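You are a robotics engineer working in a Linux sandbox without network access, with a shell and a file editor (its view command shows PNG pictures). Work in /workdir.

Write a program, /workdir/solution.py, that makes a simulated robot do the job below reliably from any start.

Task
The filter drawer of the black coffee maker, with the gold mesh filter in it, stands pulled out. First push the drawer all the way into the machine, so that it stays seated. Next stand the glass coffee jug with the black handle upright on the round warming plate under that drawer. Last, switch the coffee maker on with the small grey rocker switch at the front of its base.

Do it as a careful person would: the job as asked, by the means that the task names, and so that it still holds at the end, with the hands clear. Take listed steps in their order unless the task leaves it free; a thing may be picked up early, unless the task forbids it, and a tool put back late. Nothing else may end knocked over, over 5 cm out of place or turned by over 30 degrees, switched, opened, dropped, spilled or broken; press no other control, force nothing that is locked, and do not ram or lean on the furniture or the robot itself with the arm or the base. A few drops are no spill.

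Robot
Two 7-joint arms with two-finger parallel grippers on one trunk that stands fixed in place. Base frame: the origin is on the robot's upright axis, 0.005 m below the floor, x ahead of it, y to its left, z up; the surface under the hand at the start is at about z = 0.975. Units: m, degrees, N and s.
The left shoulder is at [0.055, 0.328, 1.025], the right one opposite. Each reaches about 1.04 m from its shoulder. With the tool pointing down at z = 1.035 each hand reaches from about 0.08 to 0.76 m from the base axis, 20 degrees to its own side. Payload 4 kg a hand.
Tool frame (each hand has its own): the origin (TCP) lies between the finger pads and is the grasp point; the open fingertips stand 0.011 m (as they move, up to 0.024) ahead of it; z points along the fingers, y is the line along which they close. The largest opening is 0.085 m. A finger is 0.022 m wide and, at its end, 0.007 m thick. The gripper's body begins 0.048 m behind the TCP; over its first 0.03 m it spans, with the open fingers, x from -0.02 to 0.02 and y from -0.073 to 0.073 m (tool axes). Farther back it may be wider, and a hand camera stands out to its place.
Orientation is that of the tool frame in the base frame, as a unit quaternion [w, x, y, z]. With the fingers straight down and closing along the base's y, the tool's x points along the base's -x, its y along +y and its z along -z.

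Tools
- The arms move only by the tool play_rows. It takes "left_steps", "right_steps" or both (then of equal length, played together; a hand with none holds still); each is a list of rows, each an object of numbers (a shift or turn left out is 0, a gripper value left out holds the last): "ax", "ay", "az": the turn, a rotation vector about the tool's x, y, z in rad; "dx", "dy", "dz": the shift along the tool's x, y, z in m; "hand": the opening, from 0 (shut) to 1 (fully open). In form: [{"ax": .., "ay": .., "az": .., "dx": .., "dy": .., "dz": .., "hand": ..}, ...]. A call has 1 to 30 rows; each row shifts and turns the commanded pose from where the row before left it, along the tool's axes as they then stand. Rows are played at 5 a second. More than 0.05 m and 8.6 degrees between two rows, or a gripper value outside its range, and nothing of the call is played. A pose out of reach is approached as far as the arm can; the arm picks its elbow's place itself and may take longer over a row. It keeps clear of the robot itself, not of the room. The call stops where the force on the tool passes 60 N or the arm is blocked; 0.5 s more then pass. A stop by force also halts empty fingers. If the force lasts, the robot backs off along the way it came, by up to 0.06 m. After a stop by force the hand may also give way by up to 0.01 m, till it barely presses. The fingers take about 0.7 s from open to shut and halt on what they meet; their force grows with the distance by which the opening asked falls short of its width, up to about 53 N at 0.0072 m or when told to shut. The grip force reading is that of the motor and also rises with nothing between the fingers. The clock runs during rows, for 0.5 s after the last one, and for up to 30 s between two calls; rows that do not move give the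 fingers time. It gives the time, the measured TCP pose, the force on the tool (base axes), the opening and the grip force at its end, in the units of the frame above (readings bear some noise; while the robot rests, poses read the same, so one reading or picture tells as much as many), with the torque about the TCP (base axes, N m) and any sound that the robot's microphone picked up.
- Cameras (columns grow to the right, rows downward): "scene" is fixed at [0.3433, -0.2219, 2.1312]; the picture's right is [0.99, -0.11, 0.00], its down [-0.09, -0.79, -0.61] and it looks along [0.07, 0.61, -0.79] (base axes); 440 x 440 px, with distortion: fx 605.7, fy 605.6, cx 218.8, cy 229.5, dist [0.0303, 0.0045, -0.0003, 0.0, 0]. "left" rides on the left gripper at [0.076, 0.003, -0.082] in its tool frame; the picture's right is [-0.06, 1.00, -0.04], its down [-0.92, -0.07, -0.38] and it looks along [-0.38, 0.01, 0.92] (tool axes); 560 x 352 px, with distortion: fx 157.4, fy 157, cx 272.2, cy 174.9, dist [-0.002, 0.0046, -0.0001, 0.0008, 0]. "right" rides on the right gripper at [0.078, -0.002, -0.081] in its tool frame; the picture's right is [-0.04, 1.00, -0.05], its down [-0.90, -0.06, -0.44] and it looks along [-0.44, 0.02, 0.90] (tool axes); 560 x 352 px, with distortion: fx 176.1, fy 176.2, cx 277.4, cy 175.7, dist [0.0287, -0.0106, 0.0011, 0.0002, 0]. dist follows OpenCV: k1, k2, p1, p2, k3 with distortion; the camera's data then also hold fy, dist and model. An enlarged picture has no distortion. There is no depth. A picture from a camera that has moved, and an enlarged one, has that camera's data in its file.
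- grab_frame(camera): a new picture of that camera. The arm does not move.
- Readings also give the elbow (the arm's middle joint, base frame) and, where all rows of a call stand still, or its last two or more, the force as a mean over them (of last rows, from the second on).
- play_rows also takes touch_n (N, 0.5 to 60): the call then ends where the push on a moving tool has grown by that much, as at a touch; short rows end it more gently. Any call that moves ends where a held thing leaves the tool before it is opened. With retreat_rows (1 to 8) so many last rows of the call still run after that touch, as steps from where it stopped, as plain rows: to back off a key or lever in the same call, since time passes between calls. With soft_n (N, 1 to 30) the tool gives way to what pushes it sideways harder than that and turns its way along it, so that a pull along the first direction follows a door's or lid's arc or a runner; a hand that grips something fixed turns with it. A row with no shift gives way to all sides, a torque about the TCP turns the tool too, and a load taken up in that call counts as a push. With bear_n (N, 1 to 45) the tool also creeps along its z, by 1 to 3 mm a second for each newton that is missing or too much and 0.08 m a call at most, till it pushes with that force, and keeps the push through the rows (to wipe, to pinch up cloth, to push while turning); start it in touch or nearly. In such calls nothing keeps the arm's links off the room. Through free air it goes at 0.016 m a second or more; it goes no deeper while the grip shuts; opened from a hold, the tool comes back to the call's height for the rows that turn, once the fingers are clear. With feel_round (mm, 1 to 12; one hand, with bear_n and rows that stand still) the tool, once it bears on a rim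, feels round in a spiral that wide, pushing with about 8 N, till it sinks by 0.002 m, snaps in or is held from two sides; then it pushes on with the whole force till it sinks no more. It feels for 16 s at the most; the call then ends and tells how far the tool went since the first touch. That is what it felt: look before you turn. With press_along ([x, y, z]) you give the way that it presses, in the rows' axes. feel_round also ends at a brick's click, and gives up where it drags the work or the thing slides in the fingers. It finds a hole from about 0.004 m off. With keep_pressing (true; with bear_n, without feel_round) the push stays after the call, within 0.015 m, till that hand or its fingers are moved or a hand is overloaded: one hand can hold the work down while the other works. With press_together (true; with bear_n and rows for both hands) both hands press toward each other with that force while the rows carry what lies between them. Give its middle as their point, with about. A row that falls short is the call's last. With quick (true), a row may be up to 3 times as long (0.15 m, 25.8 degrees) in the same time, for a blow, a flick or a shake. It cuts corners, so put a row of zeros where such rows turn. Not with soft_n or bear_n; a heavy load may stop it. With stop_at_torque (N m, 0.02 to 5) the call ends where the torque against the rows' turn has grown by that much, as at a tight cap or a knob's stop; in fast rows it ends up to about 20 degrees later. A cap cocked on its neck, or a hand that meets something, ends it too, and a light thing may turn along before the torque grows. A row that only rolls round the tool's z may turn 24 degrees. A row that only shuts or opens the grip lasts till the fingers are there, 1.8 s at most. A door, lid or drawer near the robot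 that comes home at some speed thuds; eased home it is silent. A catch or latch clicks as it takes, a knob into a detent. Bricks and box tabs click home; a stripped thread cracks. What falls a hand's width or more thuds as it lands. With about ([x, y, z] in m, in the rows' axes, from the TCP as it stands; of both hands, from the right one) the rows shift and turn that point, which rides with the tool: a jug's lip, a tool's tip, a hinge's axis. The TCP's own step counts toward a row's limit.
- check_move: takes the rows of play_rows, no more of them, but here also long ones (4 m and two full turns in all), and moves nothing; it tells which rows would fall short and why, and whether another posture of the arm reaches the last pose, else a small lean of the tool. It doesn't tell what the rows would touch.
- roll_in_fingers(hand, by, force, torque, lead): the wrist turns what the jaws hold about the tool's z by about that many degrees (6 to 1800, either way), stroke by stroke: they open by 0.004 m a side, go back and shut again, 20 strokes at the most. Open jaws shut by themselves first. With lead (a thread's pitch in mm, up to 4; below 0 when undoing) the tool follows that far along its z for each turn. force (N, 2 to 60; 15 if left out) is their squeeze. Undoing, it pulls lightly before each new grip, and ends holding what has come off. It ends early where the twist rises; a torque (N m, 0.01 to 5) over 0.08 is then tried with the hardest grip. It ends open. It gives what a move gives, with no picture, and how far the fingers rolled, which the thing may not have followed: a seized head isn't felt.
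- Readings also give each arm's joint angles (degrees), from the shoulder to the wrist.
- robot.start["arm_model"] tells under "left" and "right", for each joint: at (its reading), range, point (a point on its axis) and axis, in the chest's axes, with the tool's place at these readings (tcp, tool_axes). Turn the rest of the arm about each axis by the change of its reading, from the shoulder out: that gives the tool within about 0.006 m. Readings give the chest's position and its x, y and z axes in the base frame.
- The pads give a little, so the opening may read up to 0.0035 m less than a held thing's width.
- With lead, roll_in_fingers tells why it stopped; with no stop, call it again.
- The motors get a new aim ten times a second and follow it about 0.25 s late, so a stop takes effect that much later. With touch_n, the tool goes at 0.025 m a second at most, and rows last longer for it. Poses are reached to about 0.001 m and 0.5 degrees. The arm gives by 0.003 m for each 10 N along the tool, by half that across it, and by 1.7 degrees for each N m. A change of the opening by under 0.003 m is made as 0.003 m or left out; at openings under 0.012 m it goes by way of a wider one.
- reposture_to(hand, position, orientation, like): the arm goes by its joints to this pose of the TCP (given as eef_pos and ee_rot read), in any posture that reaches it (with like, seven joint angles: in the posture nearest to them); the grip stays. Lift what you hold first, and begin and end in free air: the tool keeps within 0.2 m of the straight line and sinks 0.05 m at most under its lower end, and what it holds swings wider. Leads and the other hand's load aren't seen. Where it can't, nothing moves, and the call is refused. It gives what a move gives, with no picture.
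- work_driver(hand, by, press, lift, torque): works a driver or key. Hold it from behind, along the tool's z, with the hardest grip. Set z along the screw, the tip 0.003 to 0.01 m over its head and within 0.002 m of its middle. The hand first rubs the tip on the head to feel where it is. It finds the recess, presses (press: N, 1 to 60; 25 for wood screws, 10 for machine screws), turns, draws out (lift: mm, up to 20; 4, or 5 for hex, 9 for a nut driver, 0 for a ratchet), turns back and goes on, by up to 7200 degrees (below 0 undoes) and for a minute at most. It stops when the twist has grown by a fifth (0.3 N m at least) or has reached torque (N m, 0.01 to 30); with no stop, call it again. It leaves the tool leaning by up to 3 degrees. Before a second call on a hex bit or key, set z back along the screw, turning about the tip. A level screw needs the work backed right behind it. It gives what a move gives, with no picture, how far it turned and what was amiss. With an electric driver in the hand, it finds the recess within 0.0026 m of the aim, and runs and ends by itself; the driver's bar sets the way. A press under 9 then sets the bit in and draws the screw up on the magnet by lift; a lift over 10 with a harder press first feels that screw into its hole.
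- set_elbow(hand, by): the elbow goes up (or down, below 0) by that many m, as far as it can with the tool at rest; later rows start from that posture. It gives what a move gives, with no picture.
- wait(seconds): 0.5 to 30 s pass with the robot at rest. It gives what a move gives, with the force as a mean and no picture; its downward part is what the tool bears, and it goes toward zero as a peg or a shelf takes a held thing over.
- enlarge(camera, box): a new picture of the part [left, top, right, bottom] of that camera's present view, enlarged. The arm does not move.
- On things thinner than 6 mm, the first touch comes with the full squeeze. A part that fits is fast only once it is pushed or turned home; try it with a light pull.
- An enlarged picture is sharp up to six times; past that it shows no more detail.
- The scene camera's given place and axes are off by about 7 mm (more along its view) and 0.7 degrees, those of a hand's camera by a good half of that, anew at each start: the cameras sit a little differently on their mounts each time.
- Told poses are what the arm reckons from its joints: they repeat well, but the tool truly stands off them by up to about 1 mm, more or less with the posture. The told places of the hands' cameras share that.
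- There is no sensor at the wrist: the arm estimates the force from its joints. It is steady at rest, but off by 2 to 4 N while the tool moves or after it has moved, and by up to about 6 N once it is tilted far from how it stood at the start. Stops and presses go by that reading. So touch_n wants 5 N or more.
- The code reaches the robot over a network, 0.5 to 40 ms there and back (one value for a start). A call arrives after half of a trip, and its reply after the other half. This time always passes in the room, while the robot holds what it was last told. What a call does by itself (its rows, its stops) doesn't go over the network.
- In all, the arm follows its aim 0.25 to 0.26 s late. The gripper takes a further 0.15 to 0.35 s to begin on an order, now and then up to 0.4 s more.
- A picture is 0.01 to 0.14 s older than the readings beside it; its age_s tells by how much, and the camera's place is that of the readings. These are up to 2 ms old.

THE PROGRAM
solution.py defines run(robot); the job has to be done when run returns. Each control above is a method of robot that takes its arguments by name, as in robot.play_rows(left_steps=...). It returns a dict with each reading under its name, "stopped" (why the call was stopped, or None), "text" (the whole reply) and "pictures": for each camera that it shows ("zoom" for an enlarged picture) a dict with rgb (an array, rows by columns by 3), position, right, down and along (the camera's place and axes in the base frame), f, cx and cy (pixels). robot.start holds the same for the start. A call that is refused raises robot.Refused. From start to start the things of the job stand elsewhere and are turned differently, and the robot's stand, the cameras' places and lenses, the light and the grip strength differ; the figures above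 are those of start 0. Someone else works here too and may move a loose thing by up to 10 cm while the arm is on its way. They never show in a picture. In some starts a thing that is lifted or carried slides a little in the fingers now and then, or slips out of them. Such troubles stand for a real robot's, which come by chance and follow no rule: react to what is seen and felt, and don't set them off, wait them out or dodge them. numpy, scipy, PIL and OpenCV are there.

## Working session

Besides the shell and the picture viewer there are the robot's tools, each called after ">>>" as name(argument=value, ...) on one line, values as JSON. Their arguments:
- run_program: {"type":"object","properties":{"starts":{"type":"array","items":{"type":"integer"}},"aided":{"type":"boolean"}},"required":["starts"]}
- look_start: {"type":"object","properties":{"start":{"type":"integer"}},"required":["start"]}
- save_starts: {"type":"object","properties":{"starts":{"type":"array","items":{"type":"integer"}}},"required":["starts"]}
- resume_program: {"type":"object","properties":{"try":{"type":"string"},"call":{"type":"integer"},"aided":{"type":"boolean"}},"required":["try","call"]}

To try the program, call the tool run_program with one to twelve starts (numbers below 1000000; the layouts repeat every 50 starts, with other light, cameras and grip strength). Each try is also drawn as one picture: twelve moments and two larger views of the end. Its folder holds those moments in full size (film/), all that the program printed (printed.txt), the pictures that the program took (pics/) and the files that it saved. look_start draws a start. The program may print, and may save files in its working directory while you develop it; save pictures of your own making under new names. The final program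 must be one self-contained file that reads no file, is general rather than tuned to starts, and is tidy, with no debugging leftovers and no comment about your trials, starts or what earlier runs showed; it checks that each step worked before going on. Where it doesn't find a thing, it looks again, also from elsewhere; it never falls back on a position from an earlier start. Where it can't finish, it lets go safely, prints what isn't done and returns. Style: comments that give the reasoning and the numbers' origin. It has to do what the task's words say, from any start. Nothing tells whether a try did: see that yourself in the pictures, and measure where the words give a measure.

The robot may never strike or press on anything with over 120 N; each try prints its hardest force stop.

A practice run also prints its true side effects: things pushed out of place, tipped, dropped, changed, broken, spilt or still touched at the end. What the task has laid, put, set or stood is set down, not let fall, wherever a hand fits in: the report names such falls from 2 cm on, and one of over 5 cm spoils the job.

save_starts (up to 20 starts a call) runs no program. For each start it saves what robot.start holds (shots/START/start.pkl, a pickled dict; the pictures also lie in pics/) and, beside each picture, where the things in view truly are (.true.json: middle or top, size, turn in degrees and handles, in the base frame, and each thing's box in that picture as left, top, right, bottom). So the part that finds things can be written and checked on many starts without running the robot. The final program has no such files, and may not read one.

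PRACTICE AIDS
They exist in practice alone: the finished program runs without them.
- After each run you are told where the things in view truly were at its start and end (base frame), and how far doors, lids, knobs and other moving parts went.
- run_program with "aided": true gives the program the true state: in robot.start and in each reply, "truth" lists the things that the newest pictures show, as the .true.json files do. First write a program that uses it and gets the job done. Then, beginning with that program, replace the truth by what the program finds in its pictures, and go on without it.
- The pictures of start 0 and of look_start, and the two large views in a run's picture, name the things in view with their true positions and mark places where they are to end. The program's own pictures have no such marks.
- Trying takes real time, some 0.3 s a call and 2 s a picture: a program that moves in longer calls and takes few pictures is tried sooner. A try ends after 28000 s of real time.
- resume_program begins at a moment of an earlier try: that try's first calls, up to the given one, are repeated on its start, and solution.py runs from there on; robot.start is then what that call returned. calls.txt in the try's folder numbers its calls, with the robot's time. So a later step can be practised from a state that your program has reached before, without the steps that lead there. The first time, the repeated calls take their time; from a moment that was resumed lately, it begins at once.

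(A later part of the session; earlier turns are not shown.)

>>> run_program(starts=[65,66,67,68,69,70,71,72], aided=true)

```text
start 65: the program ran to its end; ended at 461 s after 312 calls; force stops 0; side effects: none; picture: runs/046_start65/film.png
truly, at the start (base frame, m): filter drawer middle [0.511, 0.475, 1.224], slid to 0.1266 (shut 0.0, open 0.132); coffee carafe middle [0.435, 0.458, 1.044], turned -130.0 degrees; coffee maker switch middle [0.569, 0.478, 0.99], turned to -12.0 degrees (shut -12.0, open 12.0); floral pot lid middle [0.452, 0.171, 1.079], turned -87.0 degrees; mesh coffee filter middle [0.534, 0.476, 1.239], turned -87.0 degrees; glass turntable plate middle [0.48, -0.072, 1.041], turned -87.0 degrees; water tank middle [0.672, 0.36, 1.112], turned -87.0 degrees; glass turntable plate middle [0.48, -0.067, 1.03], turned -87.0 degrees; plastic bowl lid middle [0.683, -0.351, 1.11], turned 93.0 degrees; stemless wine glass middle [0.673, -0.226, 1.032], turned -87.0 degrees; dish rack middle [0.668, -0.469, 1.048], turned -87.0 degrees; round storage lid middle [0.637, -0.543, 1.062], turned -87.0 degrees; baking sheet middle [0.475, 0.03, 1.01], turned -86.0 degrees; baking sheet middle [0.475, 0.034, 0.998], turned -87.0 degrees; baking sheet middle [0.475, 0.038, 0.986], turned -89.0 degrees; wooden drain board middle [0.673, -0.467, 0.975], turned -87.0 degrees
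truly, at the end (base frame, m): filter drawer middle [0.642, 0.483, 1.224], slid to 0.0 (shut 0.0, open 0.132); coffee carafe middle [0.647, 0.471, 1.086], turned -58.0 degrees; coffee maker switch middle [0.573, 0.482, 0.991], turned to -0.4 degrees (shut -12.0, open 12.0); glass turntable plate middle [0.48, -0.072, 1.041], turned -87.0 degrees; glass turntable plate middle [0.48, -0.067, 1.03], turned -87.0 degrees; plastic bowl lid middle [0.683, -0.351, 1.11], turned 93.0 degrees; floral pot lid middle [0.452, 0.171, 1.079], turned -87.0 degrees; stemless wine glass middle [0.673, -0.226, 1.032], turned -87.0 degrees; dish rack middle [0.668, -0.469, 1.048], turned -87.0 degrees; round storage lid middle [0.637, -0.543, 1.062], turned -87.0 degrees; wooden drain board middle [0.673, -0.467, 0.975], turned -87.0 degrees; water tank middle [0.673, 0.361, 1.112], turned -89.0 degrees; baking sheet middle [0.475, 0.03, 1.01], turned -86.0 degrees; drying mat middle [0.502, 0.012, 0.972], turned -87.0 degrees; baking sheet middle [0.475, 0.034, 0.998], turned -87.0 degrees; baking sheet middle [0.475, 0.038, 0.986], turned -89.0 degrees
truly, parts that move: filter drawer slides from 0 (shut) to 132 (open) mm: 126.6 at the start, -0 to 126.6 on the way, 0 at the end; coffee maker switch turns from -12 (shut) to 12 (open) degrees: -12 at the start, -12 to 12 on the way, -0.4 at the end
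M78 127/127; M80 126/127; M81 0/-0; FJ71; - 
 turn 57 14mm p90 c3.5; swing 
 place 210 14mm p45 c2.8; R83 -13/-12; 
 sq c0.2 w24 16 143 -80; R85 5/5; 
 sq c0.2 w24 16 143 -80; B74; R85 -5/-5; 
 sq c0.2 w24 16 143 -80; B75; R86 8/8; 
 sq c0.2 w24 16 143 -80; B75; R82 -12/-12; 
 sq c0.2 w24 16 143 -80; R84 -1/-0; Not done: switch the coffee maker on (5 attempts failed).

start 66: the program ran to its end; ended at 276 s after 216 calls; force stops 0; side effects: none; picture: runs/046_start66/film.png
truly, at the start (base frame, m): filter drawer middle [0.536, 0.492, 1.089], slid to 0.1125 (shut 0.0, open 0.117); coffee carafe middle [0.338, 0.487, 0.929], turned 27.0 degrees; warming plate top [0.671, 0.498, 0.901], turned -87.0 degrees; coffee maker switch middle [0.587, 0.495, 0.881], turned to -12.0 degrees (shut -12.0, open 12.0); mesh coffee filter middle [0.556, 0.493, 1.102], turned -87.0 degrees; glass turntable plate middle [0.507, 0.006, 0.928], turned -87.0 degrees; glass turntable plate middle [0.507, 0.01, 0.918], turned -87.0 degrees; floral pot lid middle [0.483, 0.22, 0.959], turned -87.0 degrees; baking sheet middle [0.503, 0.096, 0.901], turned -86.0 degrees; baking sheet middle [0.503, 0.1, 0.89], turned -87.0 degrees; baking sheet middle [0.502, 0.104, 0.878], turned -89.0 degrees; drying mat middle [0.526, 0.081, 0.865], turned -87.0 degrees; water tank middle [0.678, 0.39, 0.99], turned -87.0 degrees
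truly, at the end (base frame, m): filter drawer middle [0.649, 0.497, 1.089], slid to 0.0 (shut 0.0, open 0.117); coffee carafe middle [0.654, 0.492, 0.966], turned -64.0 degrees; warming plate top [0.672, 0.498, 0.901], turned -88.0 degrees; coffee maker switch middle [0.588, 0.495, 0.882], turned to 12.0 degrees (shut -12.0, open 12.0); floral pot lid middle [0.483, 0.22, 0.959], turned -87.0 degrees; glass turntable plate middle [0.507, 0.006, 0.928], turned -87.0 degrees; glass turntable plate middle [0.507, 0.01, 0.918], turned -87.0 degrees; mesh coffee filter middle [0.669, 0.497, 1.102], turned -88.0 degrees; baking sheet middle [0.503, 0.096, 0.901], turned -86.0 degrees; baking sheet middle [0.503, 0.1, 0.89], turned -87.0 degrees; water tank middle [0.678, 0.389, 0.99], turned -88.0 degrees; baking sheet middle [0.502, 0.104, 0.878], turned -89.0 degrees; drying mat middle [0.526, 0.081, 0.865], turned -87.0 degrees; coffee maker middle [0.704, 0.465, 1.022], turned -88.0 degrees; little wooden sign middle [0.725, 0.256, 0.954], turned -87.0 degrees
truly, parts that move: filter drawer slides from 0 (shut) to 117 (open) mm: 112.5 at the start, -0 to 112.5 on the way, 0 at the end; coffee maker switch turns from -12 (shut) to 12 (open) degrees: -12 at the start, -12 to 12 on the way, 12 at the end; cup cupboard left door turns from 0 (shut) to 86 (open) degrees: 0 at the start, 0 to 0 on the way, 0 at the end; towel drawer slides from 0 (shut) to 356 (open) mm: 0 at the start, 0 to 0 on the way, 0 at the end
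swing M87 128/127; M87 128/127; M87 -2/0; - 
 turn -85 12mm p90 c2.4; J!100 59,1; Beginning anew: the jug has been moved
J!100 80,1; FJ!44 80,1; - 
 turn -85 12mm p90 c2.2; 
 place 203 12mm p45 c4.3; swing R84 -11/-12; 
 sq c0.2 w25 24 149 -90; R86 12/12; M86 -5/0; swing

start 67: the program ran to its end; ended at 313 s after 234 calls; force stops 0; side effects: none; picture: runs/046_start67/film.png
truly, at the start (base frame, m): filter drawer middle [0.578, 0.466, 1.087], slid to 0.1021 (shut 0.0, open 0.119); coffee carafe middle [0.531, 0.457, 0.925], turned 169.0 degrees; warming plate top [0.703, 0.479, 0.897], turned -84.0 degrees; coffee maker switch middle [0.618, 0.47, 0.877], turned to -12.0 degrees (shut -12.0, open 12.0); mesh coffee filter middle [0.598, 0.468, 1.101], turned -84.0 degrees; floral pot lid middle [0.526, 0.189, 0.958], turned -84.0 degrees; glass turntable plate middle [0.562, -0.027, 0.924], turned -84.0 degrees; glass turntable plate middle [0.562, -0.023, 0.914], turned -84.0 degrees; baking sheet middle [0.553, 0.064, 0.896], turned -83.0 degrees; baking sheet middle [0.553, 0.067, 0.885], turned -84.0 degrees; baking sheet middle [0.553, 0.071, 0.874], turned -86.0 degrees; drying mat middle [0.579, 0.048, 0.861], turned -84.0 degrees
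truly, at the end (base frame, m): filter drawer middle [0.681, 0.478, 1.087], slid to 0.0002 (shut 0.0, open 0.119); coffee carafe middle [0.682, 0.469, 0.963], turned -62.0 degrees; warming plate top [0.704, 0.48, 0.897], turned -85.0 degrees; coffee maker switch middle [0.619, 0.472, 0.878], turned to 12.0 degrees (shut -12.0, open 12.0); mesh coffee filter middle [0.701, 0.479, 1.101], turned -85.0 degrees; floral pot lid middle [0.526, 0.189, 0.958], turned -84.0 degrees; glass turntable plate middle [0.562, -0.027, 0.924], turned -84.0 degrees; glass turntable plate middle [0.562, -0.023, 0.914], turned -84.0 degrees; water tank middle [0.715, 0.37, 0.987], turned -85.0 degrees; baking sheet middle [0.553, 0.064, 0.896], turned -83.0 degrees; baking sheet middle [0.553, 0.067, 0.885], turned -84.0 degrees; baking sheet middle [0.553, 0.071, 0.874], turned -86.0 degrees; coffee maker middle [0.738, 0.448, 1.02], turned -85.0 degrees; drying mat middle [0.579, 0.048, 0.861], turned -84.0 degrees; cup cupboard left door middle [0.619, 0.359, 1.629], turned to 0.0 degrees (shut 0.0, open 86.0); little wooden sign middle [0.771, 0.236, 0.948], turned -84.0 degrees
truly, parts that move: filter drawer slides from 0 (shut) to 119 (open) mm: 102.1 at the start, -0 to 102.1 on the way, 0.2 at the end; coffee maker switch turns from -12 (shut) to 12 (open) degrees: -12 at the start, -12 to 12 on the way, 12 at the end; cup cupboard left door turns from 0 (shut) to 86 (open) degrees: 0 at the start, 0 to 0 on the way, 0 at the end; towel drawer slides from 0 (shut) to 361 (open) mm: 0 at the start, 0 to 0 on the way, 0 at the end
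M85 113/114; M78 114/114; B68; B76; M79 -1/0; - - 
 turn 86 6mm p90 c6.4; swing J89 3,-5; - 
 turn 53 12mm p90 c2.3; 
 place 203 12mm p39 c3.6; swing R85 -12/-12; 
 sq c0.2 w25 24 149 -90; swing R89 12/12; swing M82 -0/0;

start 68: the program ran to its end; ended at 298 s after 205 calls; force stops 0; side effects: none; picture: runs/046_start68/film.png
truly, at the start (base frame, m): filter drawer middle [0.601, 0.4, 1.234], slid to 0.1202 (shut 0.0, open 0.133); coffee carafe middle [0.464, 0.421, 1.053], turned 110.0 degrees; coffee maker switch middle [0.651, 0.394, 0.999], turned to -12.0 degrees (shut -12.0, open 12.0); glass turntable plate middle [0.472, -0.137, 1.05], turned -97.0 degrees; glass turntable plate middle [0.473, -0.133, 1.038], turned -97.0 degrees; floral pot lid middle [0.485, 0.109, 1.088], turned -97.0 degrees; stemless wine glass middle [0.634, -0.331, 1.041], turned -97.0 degrees; plastic bowl lid middle [0.627, -0.451, 1.12], turned 83.0 degrees; mesh coffee filter middle [0.623, 0.397, 1.25], turned -97.0 degrees; dishwasher latch middle [0.248, -0.345, 0.858], slid to 0.0 (shut 0.0, open 0.059); dish rack middle [0.592, -0.566, 1.057], turned -97.0 degrees; baking sheet middle [0.484, -0.035, 1.019], turned -95.0 degrees; drying mat middle [0.507, -0.059, 0.98], turned -97.0 degrees; round storage lid middle [0.551, -0.621, 1.07], turned -97.0 degrees; baking sheet middle [0.484, -0.033, 1.006], turned -97.0 degrees; wooden drain board middle [0.598, -0.564, 0.983], turned -97.0 degrees
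truly, at the end (base frame, m): filter drawer middle [0.722, 0.387, 1.234], slid to 0.0 (shut 0.0, open 0.133); coffee carafe middle [0.727, 0.376, 1.095], turned -67.0 degrees; coffee maker switch middle [0.653, 0.396, 1.0], turned to 11.8 degrees (shut -12.0, open 12.0); glass turntable plate middle [0.472, -0.137, 1.05], turned -97.0 degrees; glass turntable plate middle [0.473, -0.133, 1.038], turned -97.0 degrees; stemless wine glass middle [0.634, -0.331, 1.041], turned -97.0 degrees; plastic bowl lid middle [0.627, -0.451, 1.12], turned 83.0 degrees; dishwasher latch middle [0.248, -0.345, 0.858], slid to 0.0 (shut 0.0, open 0.059); floral pot lid middle [0.485, 0.109, 1.088], turned -97.0 degrees; dish rack middle [0.592, -0.566, 1.057], turned -97.0 degrees; baking sheet middle [0.484, -0.035, 1.019], turned -95.0 degrees; drying mat middle [0.507, -0.059, 0.98], turned -97.0 degrees; round storage lid middle [0.551, -0.621, 1.07], turned -97.0 degrees; baking sheet middle [0.484, -0.033, 1.006], turned -97.0 degrees; wooden drain board middle [0.598, -0.564, 0.983], turned -97.0 degrees; baking sheet middle [0.485, -0.028, 0.994], turned -99.0 degrees
truly, parts that move: filter drawer slides from 0 (shut) to 133 (open) mm: 120.2 at the start, -0 to 120.2 on the way, 0 at the end; coffee maker switch turns from -12 (shut) to 12 (open) degrees: -12 at the start, -12 to 11.8 on the way, 11.8 at the end; dishwasher latch slides from 0 (shut) to 59 (open) mm: 0 at the start, 0 to 0 on the way, 0 at the end; towel drawer slides from 0 (shut) to 405 (open) mm: -0 at the start, -0 to -0 on the way, -0 at the end
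M89 6,1,2,0.4,k-2 122/119; M90 122/119; M87 0/0; - 
 turn -178 14mm p90 c3.9; 
 place 210 14mm p39 c3.2; swing J89 5,0; R84 -12/-12; 
 sq c0.1 w25 16 143 -80; R78 -1/0; 
 sq c0.1 w25 16 143 -80; R87 12/12; M90 -2/0;

start 69: the program ran to its end; ended at 293 s after 229 calls; force stops 0; side effects: none; picture: runs/046_start69/film.png
truly, at the start (base frame, m): filter drawer middle [0.569, 0.531, 1.06], slid to 0.1107 (shut 0.0, open 0.115); coffee carafe middle [0.503, 0.535, 0.902], turned -149.0 degrees; warming plate top [0.702, 0.543, 0.874], turned -85.0 degrees; coffee maker switch middle [0.619, 0.535, 0.855], turned to -12.0 degrees (shut -12.0, open 12.0); glass turntable plate middle [0.559, 0.053, 0.899], turned -85.0 degrees; glass turntable plate middle [0.559, 0.056, 0.889], turned -85.0 degrees; baking sheet middle [0.552, 0.143, 0.873], turned -85.0 degrees; floral pot lid middle [0.527, 0.262, 0.93], turned -85.0 degrees; baking sheet middle [0.551, 0.142, 0.861], turned -84.0 degrees; mesh coffee filter middle [0.589, 0.533, 1.073], turned -85.0 degrees; baking sheet middle [0.551, 0.147, 0.851], turned -87.0 degrees; drying mat middle [0.575, 0.126, 0.84], turned -85.0 degrees
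truly, at the end (base frame, m): filter drawer middle [0.684, 0.542, 1.06], slid to 0.0 (shut 0.0, open 0.115); coffee carafe middle [0.687, 0.534, 0.939], turned -64.0 degrees; warming plate top [0.706, 0.544, 0.874], turned -87.0 degrees; coffee maker switch middle [0.623, 0.539, 0.856], turned to 12.0 degrees (shut -12.0, open 12.0); floral pot lid middle [0.527, 0.262, 0.93], turned -85.0 degrees; mesh coffee filter middle [0.704, 0.543, 1.073], turned -87.0 degrees; glass turntable plate middle [0.559, 0.053, 0.899], turned -85.0 degrees; glass turntable plate middle [0.559, 0.056, 0.889], turned -85.0 degrees; water tank middle [0.714, 0.437, 0.962], turned -87.0 degrees; baking sheet middle [0.552, 0.143, 0.873], turned -85.0 degrees; baking sheet middle [0.551, 0.142, 0.861], turned -84.0 degrees; baking sheet middle [0.551, 0.147, 0.851], turned -87.0 degrees; drying mat middle [0.575, 0.126, 0.84], turned -85.0 degrees; coffee maker middle [0.738, 0.512, 0.994], turned -87.0 degrees; little wooden sign middle [0.765, 0.306, 0.919], turned -85.0 degrees
truly, parts that move: filter drawer slides from 0 (shut) to 115 (open) mm: 110.7 at the start, -0 to 110.7 on the way, 0 at the end; coffee maker switch turns from -12 (shut) to 12 (open) degrees: -12 at the start, -12 to 12 on the way, 12 at the end; cup cupboard left door turns from 0 (shut) to 86 (open) degrees: 0 at the start, 0 to 0 on the way, 0 at the end; towel drawer slides from 0 (shut) to 351 (open) mm: 0 at the start, 0 to 0 on the way, 0 at the end
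M83 -2,-5,3,1.5,k-9 127/127; M78 130/127; B73; M89 -0/0; - - 
 turn 43 6mm p90 c5.5; - 
 turn 43 6mm p90 c5.4; - 
 turn 49 12mm p90 c4.6; swing 
 place 203 12mm p45 c4.2; swing R84 -11/-12; 
 sq c0.2 w24 24 149 -90; B75; R89 13/12; M89 -1/0;

start 70: the program ran to its end; ended at 257 s after 192 calls; force stops 0; side effects: none; picture: runs/046_start70/film.png
truly, at the start (base frame, m): filter drawer middle [0.595, 0.439, 1.095], slid to 0.1066 (shut 0.0, open 0.119); coffee carafe middle [0.516, 0.402, 0.933], turned -155.0 degrees; warming plate top [0.724, 0.438, 0.904], turned -90.0 degrees; coffee maker switch middle [0.639, 0.438, 0.885], turned to -12.0 degrees (shut -12.0, open 12.0); glass turntable plate middle [0.532, -0.05, 0.931], turned -90.0 degrees; glass turntable plate middle [0.532, -0.046, 0.921], turned -90.0 degrees; floral pot lid middle [0.519, 0.167, 0.963], turned -90.0 degrees; mug middle [0.693, 0.136, 1.298], turned -114.0 degrees; baking sheet middle [0.533, 0.041, 0.904], turned -89.0 degrees; mesh coffee filter middle [0.615, 0.438, 1.109], turned -90.0 degrees; baking sheet middle [0.533, 0.045, 0.893], turned -90.0 degrees; baking sheet middle [0.533, 0.048, 0.881], turned -92.0 degrees; drying mat middle [0.555, 0.023, 0.869], turned -90.0 degrees
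truly, at the end (base frame, m): filter drawer middle [0.703, 0.439, 1.095], slid to 0.0 (shut 0.0, open 0.119); coffee carafe middle [0.707, 0.433, 0.971], turned -68.0 degrees; warming plate top [0.726, 0.439, 0.904], turned -91.0 degrees; coffee maker switch middle [0.641, 0.441, 0.886], turned to 12.0 degrees (shut -12.0, open 12.0); floral pot lid middle [0.519, 0.167, 0.963], turned -90.0 degrees; glass turntable plate middle [0.532, -0.05, 0.931], turned -90.0 degrees; mesh coffee filter middle [0.723, 0.439, 1.109], turned -91.0 degrees; glass turntable plate middle [0.532, -0.046, 0.921], turned -90.0 degrees; mug middle [0.693, 0.136, 1.298], turned -114.0 degrees; baking sheet middle [0.533, 0.041, 0.904], turned -89.0 degrees; water tank middle [0.725, 0.329, 0.995], turned -91.0 degrees; baking sheet middle [0.533, 0.045, 0.892], turned -90.0 degrees; baking sheet middle [0.533, 0.048, 0.881], turned -92.0 degrees; drying mat middle [0.555, 0.023, 0.869], turned -90.0 degrees; coffee maker middle [0.756, 0.404, 1.028], turned -91.0 degrees; little wooden sign middle [0.766, 0.19, 0.955], turned -90.0 degrees
truly, parts that move: filter drawer slides from 0 (shut) to 119 (open) mm: 106.6 at the start, -0 to 106.6 on the way, 0 at the end; coffee maker switch turns from -12 (shut) to 12 (open) degrees: -12 at the start, -12 to 12 on the way, 12 at the end; cup cupboard left door turns from 0 (shut) to 86 (open) degrees: 0 at the start, 0 to 0 on the way, 0 at the end; towel drawer slides from 0 (shut) to 360 (open) mm: 0 at the start, 0 to 0 on the way, 0 at the end
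M85 119/119; M77 121/119; B68; M76 -0/0; - 
 turn 92 6mm p90 c6.5; swing 
 place 203 12mm p39 c4.1; swing R84 -10/-12; 
 sq c0.2 w25 24 149 -90; B74; R72 18/12; M89 -1/0;

start 71: the program ran to its end; ended at 271 s after 199 calls; force stops 0; side effects: none; picture: runs/046_start71/film.png
truly, at the start (base frame, m): filter drawer middle [0.67, 0.39, 1.129], slid to 0.1069 (shut 0.0, open 0.122); coffee carafe middle [0.601, 0.376, 0.963], turned 71.0 degrees; warming plate top [0.8, 0.387, 0.934], turned -91.0 degrees; coffee maker switch middle [0.713, 0.389, 0.914], turned to -12.0 degrees (shut -12.0, open 12.0); dishwasher latch middle [0.409, -0.319, 0.785], slid to 0.0 (shut 0.0, open 0.054); glass turntable plate middle [0.595, -0.113, 0.963], turned -91.0 degrees; glass turntable plate middle [0.595, -0.109, 0.952], turned -91.0 degrees; mesh coffee filter middle [0.691, 0.389, 1.144], turned -91.0 degrees; plastic bowl lid middle [0.761, -0.389, 1.024], turned 84.0 degrees; dishwasher stop button middle [0.385, -0.243, 0.713], slid to -0.0 (shut 0.0, open 0.003); round storage lid middle [0.71, -0.553, 0.979], turned -91.0 degrees; dish rack middle [0.741, -0.491, 0.963], turned -91.0 degrees; dishwasher hot wash button middle [0.386, -0.209, 0.713], slid to -0.0 (shut 0.0, open 0.003); baking sheet middle [0.597, -0.019, 0.934], turned -90.0 degrees; baking sheet middle [0.597, -0.015, 0.923], turned -91.0 degrees; dishwasher heated dry button middle [0.387, -0.176, 0.713], slid to -0.0 (shut 0.0, open 0.003)
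truly, at the end (base frame, m): filter drawer middle [0.776, 0.387, 1.129], slid to 0.0 (shut 0.0, open 0.122); coffee carafe middle [0.778, 0.377, 1.002], turned -69.0 degrees; warming plate top [0.799, 0.387, 0.934], turned -91.0 degrees; coffee maker switch middle [0.712, 0.389, 0.914], turned to 12.0 degrees (shut -12.0, open 12.0); floral pot lid middle [0.585, 0.112, 0.997], turned -91.0 degrees; dishwasher latch middle [0.409, -0.319, 0.785], slid to 0.0 (shut 0.0, open 0.054); glass turntable plate middle [0.595, -0.113, 0.963], turned -91.0 degrees; glass turntable plate middle [0.595, -0.109, 0.952], turned -91.0 degrees; water tank middle [0.799, 0.273, 1.026], turned -91.0 degrees; plastic bowl lid middle [0.761, -0.389, 1.024], turned 84.0 degrees; coffee maker middle [0.83, 0.351, 1.06], turned -91.0 degrees; baking sheet middle [0.597, -0.019, 0.934], turned -90.0 degrees; dishwasher stop button middle [0.385, -0.243, 0.713], slid to -0.0 (shut 0.0, open 0.003); round storage lid middle [0.71, -0.553, 0.979], turned -91.0 degrees; baking sheet middle [0.597, -0.015, 0.923], turned -91.0 degrees; dish rack middle [0.741, -0.491, 0.963], turned -91.0 degrees
truly, parts that move: filter drawer slides from 0 (shut) to 122 (open) mm: 106.9 at the start, -0 to 106.9 on the way, 0 at the end; coffee maker switch turns from -12 (shut) to 12 (open) degrees: -12 at the start, -12 to 12 on the way, 12 at the end; dishwasher latch slides from 0 (shut) to 54 (open) mm: 0 at the start, 0 to 0 on the way, 0 at the end; dishwasher stop button slides from 0 (shut) to 3 (open) mm: -0 at the start, -0 to -0 on the way, -0 at the end; dishwasher hot wash button slides from 0 (shut) to 3 (open) mm: -0 at the start, -0 to -0 on the way, -0 at the end; dishwasher heated dry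 button slides from 0 (shut) to 3 (open) mm: -0 at the start, -0 to -0 on the way, -0 at the end; towel drawer slides from 0 (shut) to 371 (open) mm: -0 at the start, -0 to -0 on the way, -0 at the end
M83 115/116; M84 116/116; B72; M82 -1/0; - 
 turn -147 6mm p90 c9.1; 
 turn -147 6mm p90 c8.6; J!100 91,-1; Beginning anew: the jug has been moved
J!100 91,-1; - 
 turn -133 13mm p90 c2.3; 
 place 203 13mm p39 c3.4; swing STOP stopped in row 3 (left hand): the held thing left the tool; ; Beginning anew: stopped in row 3 (left hand): the held thing left the tool; the commanded pose is now the measured one
J!100 53,-3; 
 place 203 13mm p45 c4.1; R85 -11/-12; 
 sq c0.1 w26 16 149 -90; R85 13/12; M91 -0/0;

start 72: the program ran to its end; ended at 246 s after 171 calls; force stops 0; side effects: none; picture: runs/046_start72/film.png
truly, at the start (base frame, m): filter drawer middle [0.666, 0.363, 1.127], slid to 0.1162 (shut 0.0, open 0.121); coffee carafe middle [0.486, 0.345, 0.962], turned 127.0 degrees; warming plate top [0.805, 0.355, 0.932], turned -93.0 degrees; coffee maker switch middle [0.718, 0.36, 0.913], turned to -12.0 degrees (shut -12.0, open 12.0); glass turntable plate middle [0.583, -0.133, 0.961], turned -93.0 degrees; glass turntable plate middle [0.583, -0.129, 0.951], turned -93.0 degrees; dishwasher latch middle [0.391, -0.332, 0.784], slid to 0.0 (shut 0.0, open 0.053); plastic bowl lid middle [0.738, -0.413, 1.022], turned 119.0 degrees; stemless wine glass middle [0.748, -0.296, 0.951], turned -93.0 degrees; baking sheet middle [0.588, -0.04, 0.933], turned -92.0 degrees; round storage lid middle [0.684, -0.573, 0.978], turned -94.0 degrees; dishwasher stop button middle [0.371, -0.255, 0.714], slid to -0.0 (shut 0.0, open 0.003);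 dish rack middle [0.716, -0.514, 0.96], turned -94.0 degrees; baking sheet middle [0.589, -0.036, 0.921], turned -93.0 degrees; dishwasher hot wash button middle [0.373, -0.222, 0.714], slid to -0.0 (shut 0.0, open 0.003); drying mat middle [0.611, -0.059, 0.896], turned -93.0 degrees
truly, at the end (base frame, m): filter drawer middle [0.783, 0.357, 1.127], slid to 0.0 (shut 0.0, open 0.121); coffee carafe middle [0.786, 0.348, 1.0], turned -71.0 degrees; warming plate top [0.806, 0.355, 0.932], turned -94.0 degrees; coffee maker switch middle [0.719, 0.361, 0.914], turned to 12.0 degrees (shut -12.0, open 12.0); floral pot lid middle [0.581, 0.09, 0.996], turned -93.0 degrees; glass turntable plate middle [0.583, -0.133, 0.961], turned -93.0 degrees; glass turntable plate middle [0.583, -0.129, 0.951], turned -93.0 degrees; dishwasher latch middle [0.391, -0.332, 0.784], slid to 0.0 (shut 0.0, open 0.053); water tank middle [0.801, 0.243, 1.025], turned -94.0 degrees; plastic bowl lid middle [0.738, -0.413, 1.022], turned 119.0 degrees; stemless wine glass middle [0.748, -0.296, 0.951], turned -93.0 degrees; baking sheet middle [0.588, -0.04, 0.933], turned -92.0 degrees; coffee maker middle [0.835, 0.319, 1.058], turned -94.0 degrees; round storage lid middle [0.684, -0.573, 0.978], turned -94.0 degrees; dishwasher stop button middle [0.371, -0.255, 0.714], slid to -0.0 (shut 0.0, open 0.003); dish rack middle [0.716, -0.514, 0.96], turned -94.0 degrees
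truly, parts that move: filter drawer slides from 0 (shut) to 121 (open) mm: 116.2 at the start, -0 to 116.2 on the way, 0 at the end; coffee maker switch turns from -12 (shut) to 12 (open) degrees: -12 at the start, -12 to 12 on the way, 12 at the end; dishwasher latch slides from 0 (shut) to 53 (open) mm: 0 at the start, 0 to 0 on the way, 0 at the end; dishwasher stop button slides from 0 (shut) to 3 (open) mm: -0 at the start, -0 to -0 on the way, -0 at the end; dishwasher hot wash button slides from 0 (shut) to 3 (open) mm: -0 at the start, -0 to -0 on the way, -0 at the end; towel drawer slides from 0 (shut) to 368 (open) mm: 0 at the start, 0 to 0 on the way, 0 at the end
swing M87 126/126; M86 127/126; M81 -1/0; - 
 turn 170 13mm p90 c3.9; swing 
 place 203 13mm p39 c3.4; swing R85 -11/-12; 
 sq c0.1 w26 16 149 -90; R85 12/12; M90 -1/0;
```

```bash
cd /workdir/dev && cat ts.py && python3 ts.py ../runs/046_start65 2>&1 | head -150
```

```text
"""The squeeze: one entry a grip from the third on: asked/measured closing, grip force, bearing, rocker; machine x."""
from pv import *
for r in sys.argv[1:]:
  for p in sorted(glob.glob(f'/workdir/runs/{r}*/log.pkl')):
    D=load(p.split('/')[-2]); m,k,*_=true_state(D['log'][3]['T']); s=p.split('/')[-2][9:]; T=D['tr']; last=0
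    for i,t in enumerate(T[:-1]):
        sw=t['T'].get('coffee maker switch'); H=S.compose(S.inverse(m),t['pose'])
        if not sw or H[2]>0.06 or not t['rows'] or 'hand' not in t['rows'][0]: continue
        ask=85*t['rows'][0]['hand']; pv=S.place(S.inverse(m),sw['pivot'])
        if i-last>12: c=ask-5; s+=f'\n   w{c:.0f} r{sw["now"]:.0f}:' if last else f' w{c:.0f}:'; x0=pv[0]
        last=i
        if c-ask>0: s+=f" | {c-ask:.0f}/{c-t['w']*1e3:.1f} g{t['gf']:.0f} B{t['F'][2]:.0f} r{sw['now']:.0f}"+(f' m{1e3*(pv[0]-x0):.0f}' if abs(pv[0]-x0)>0.0015 else '')
    print(s,' END',[t['T']['coffee maker switch']['now'] for t in T if 'coffee maker switch' in t['T']][-1])
65 w24: | 1/0.7 g3 B15 r-12 | 4/6.3 g1 B3 r5
   w24 r5: | 1/-0.2 g3 B12 r5 | 4/3.2 g4 B13 r6 | 7/5.4 g17 B14 r12
   w24 r-5: | 1/0.7 g4 B10 r-5 | 4/5.1 g6 B13 r12 | 7/13.4 g0 B-0 r11 | 10/11.6 g0 B2 r8
   w24 r8: | 1/-0.2 g4 B14 r8 | 4/3.5 g4 B14 r8 | 7/6.3 g18 B15 r12 | 10/11.6 g0 B0 r-10 | 13/11.9 g1 B13 r-5
   w24 r-12: | 1/0.4 g3 B11 r-12 | 4/4.8 g5 B12 r6 | 7/7.3 g0 B1 r5 | 10/11.9 g2 B8 r4 | 13/14.4 g6 B11 r4 | 16/15.0 g19 B11 r4  END -0.4
```

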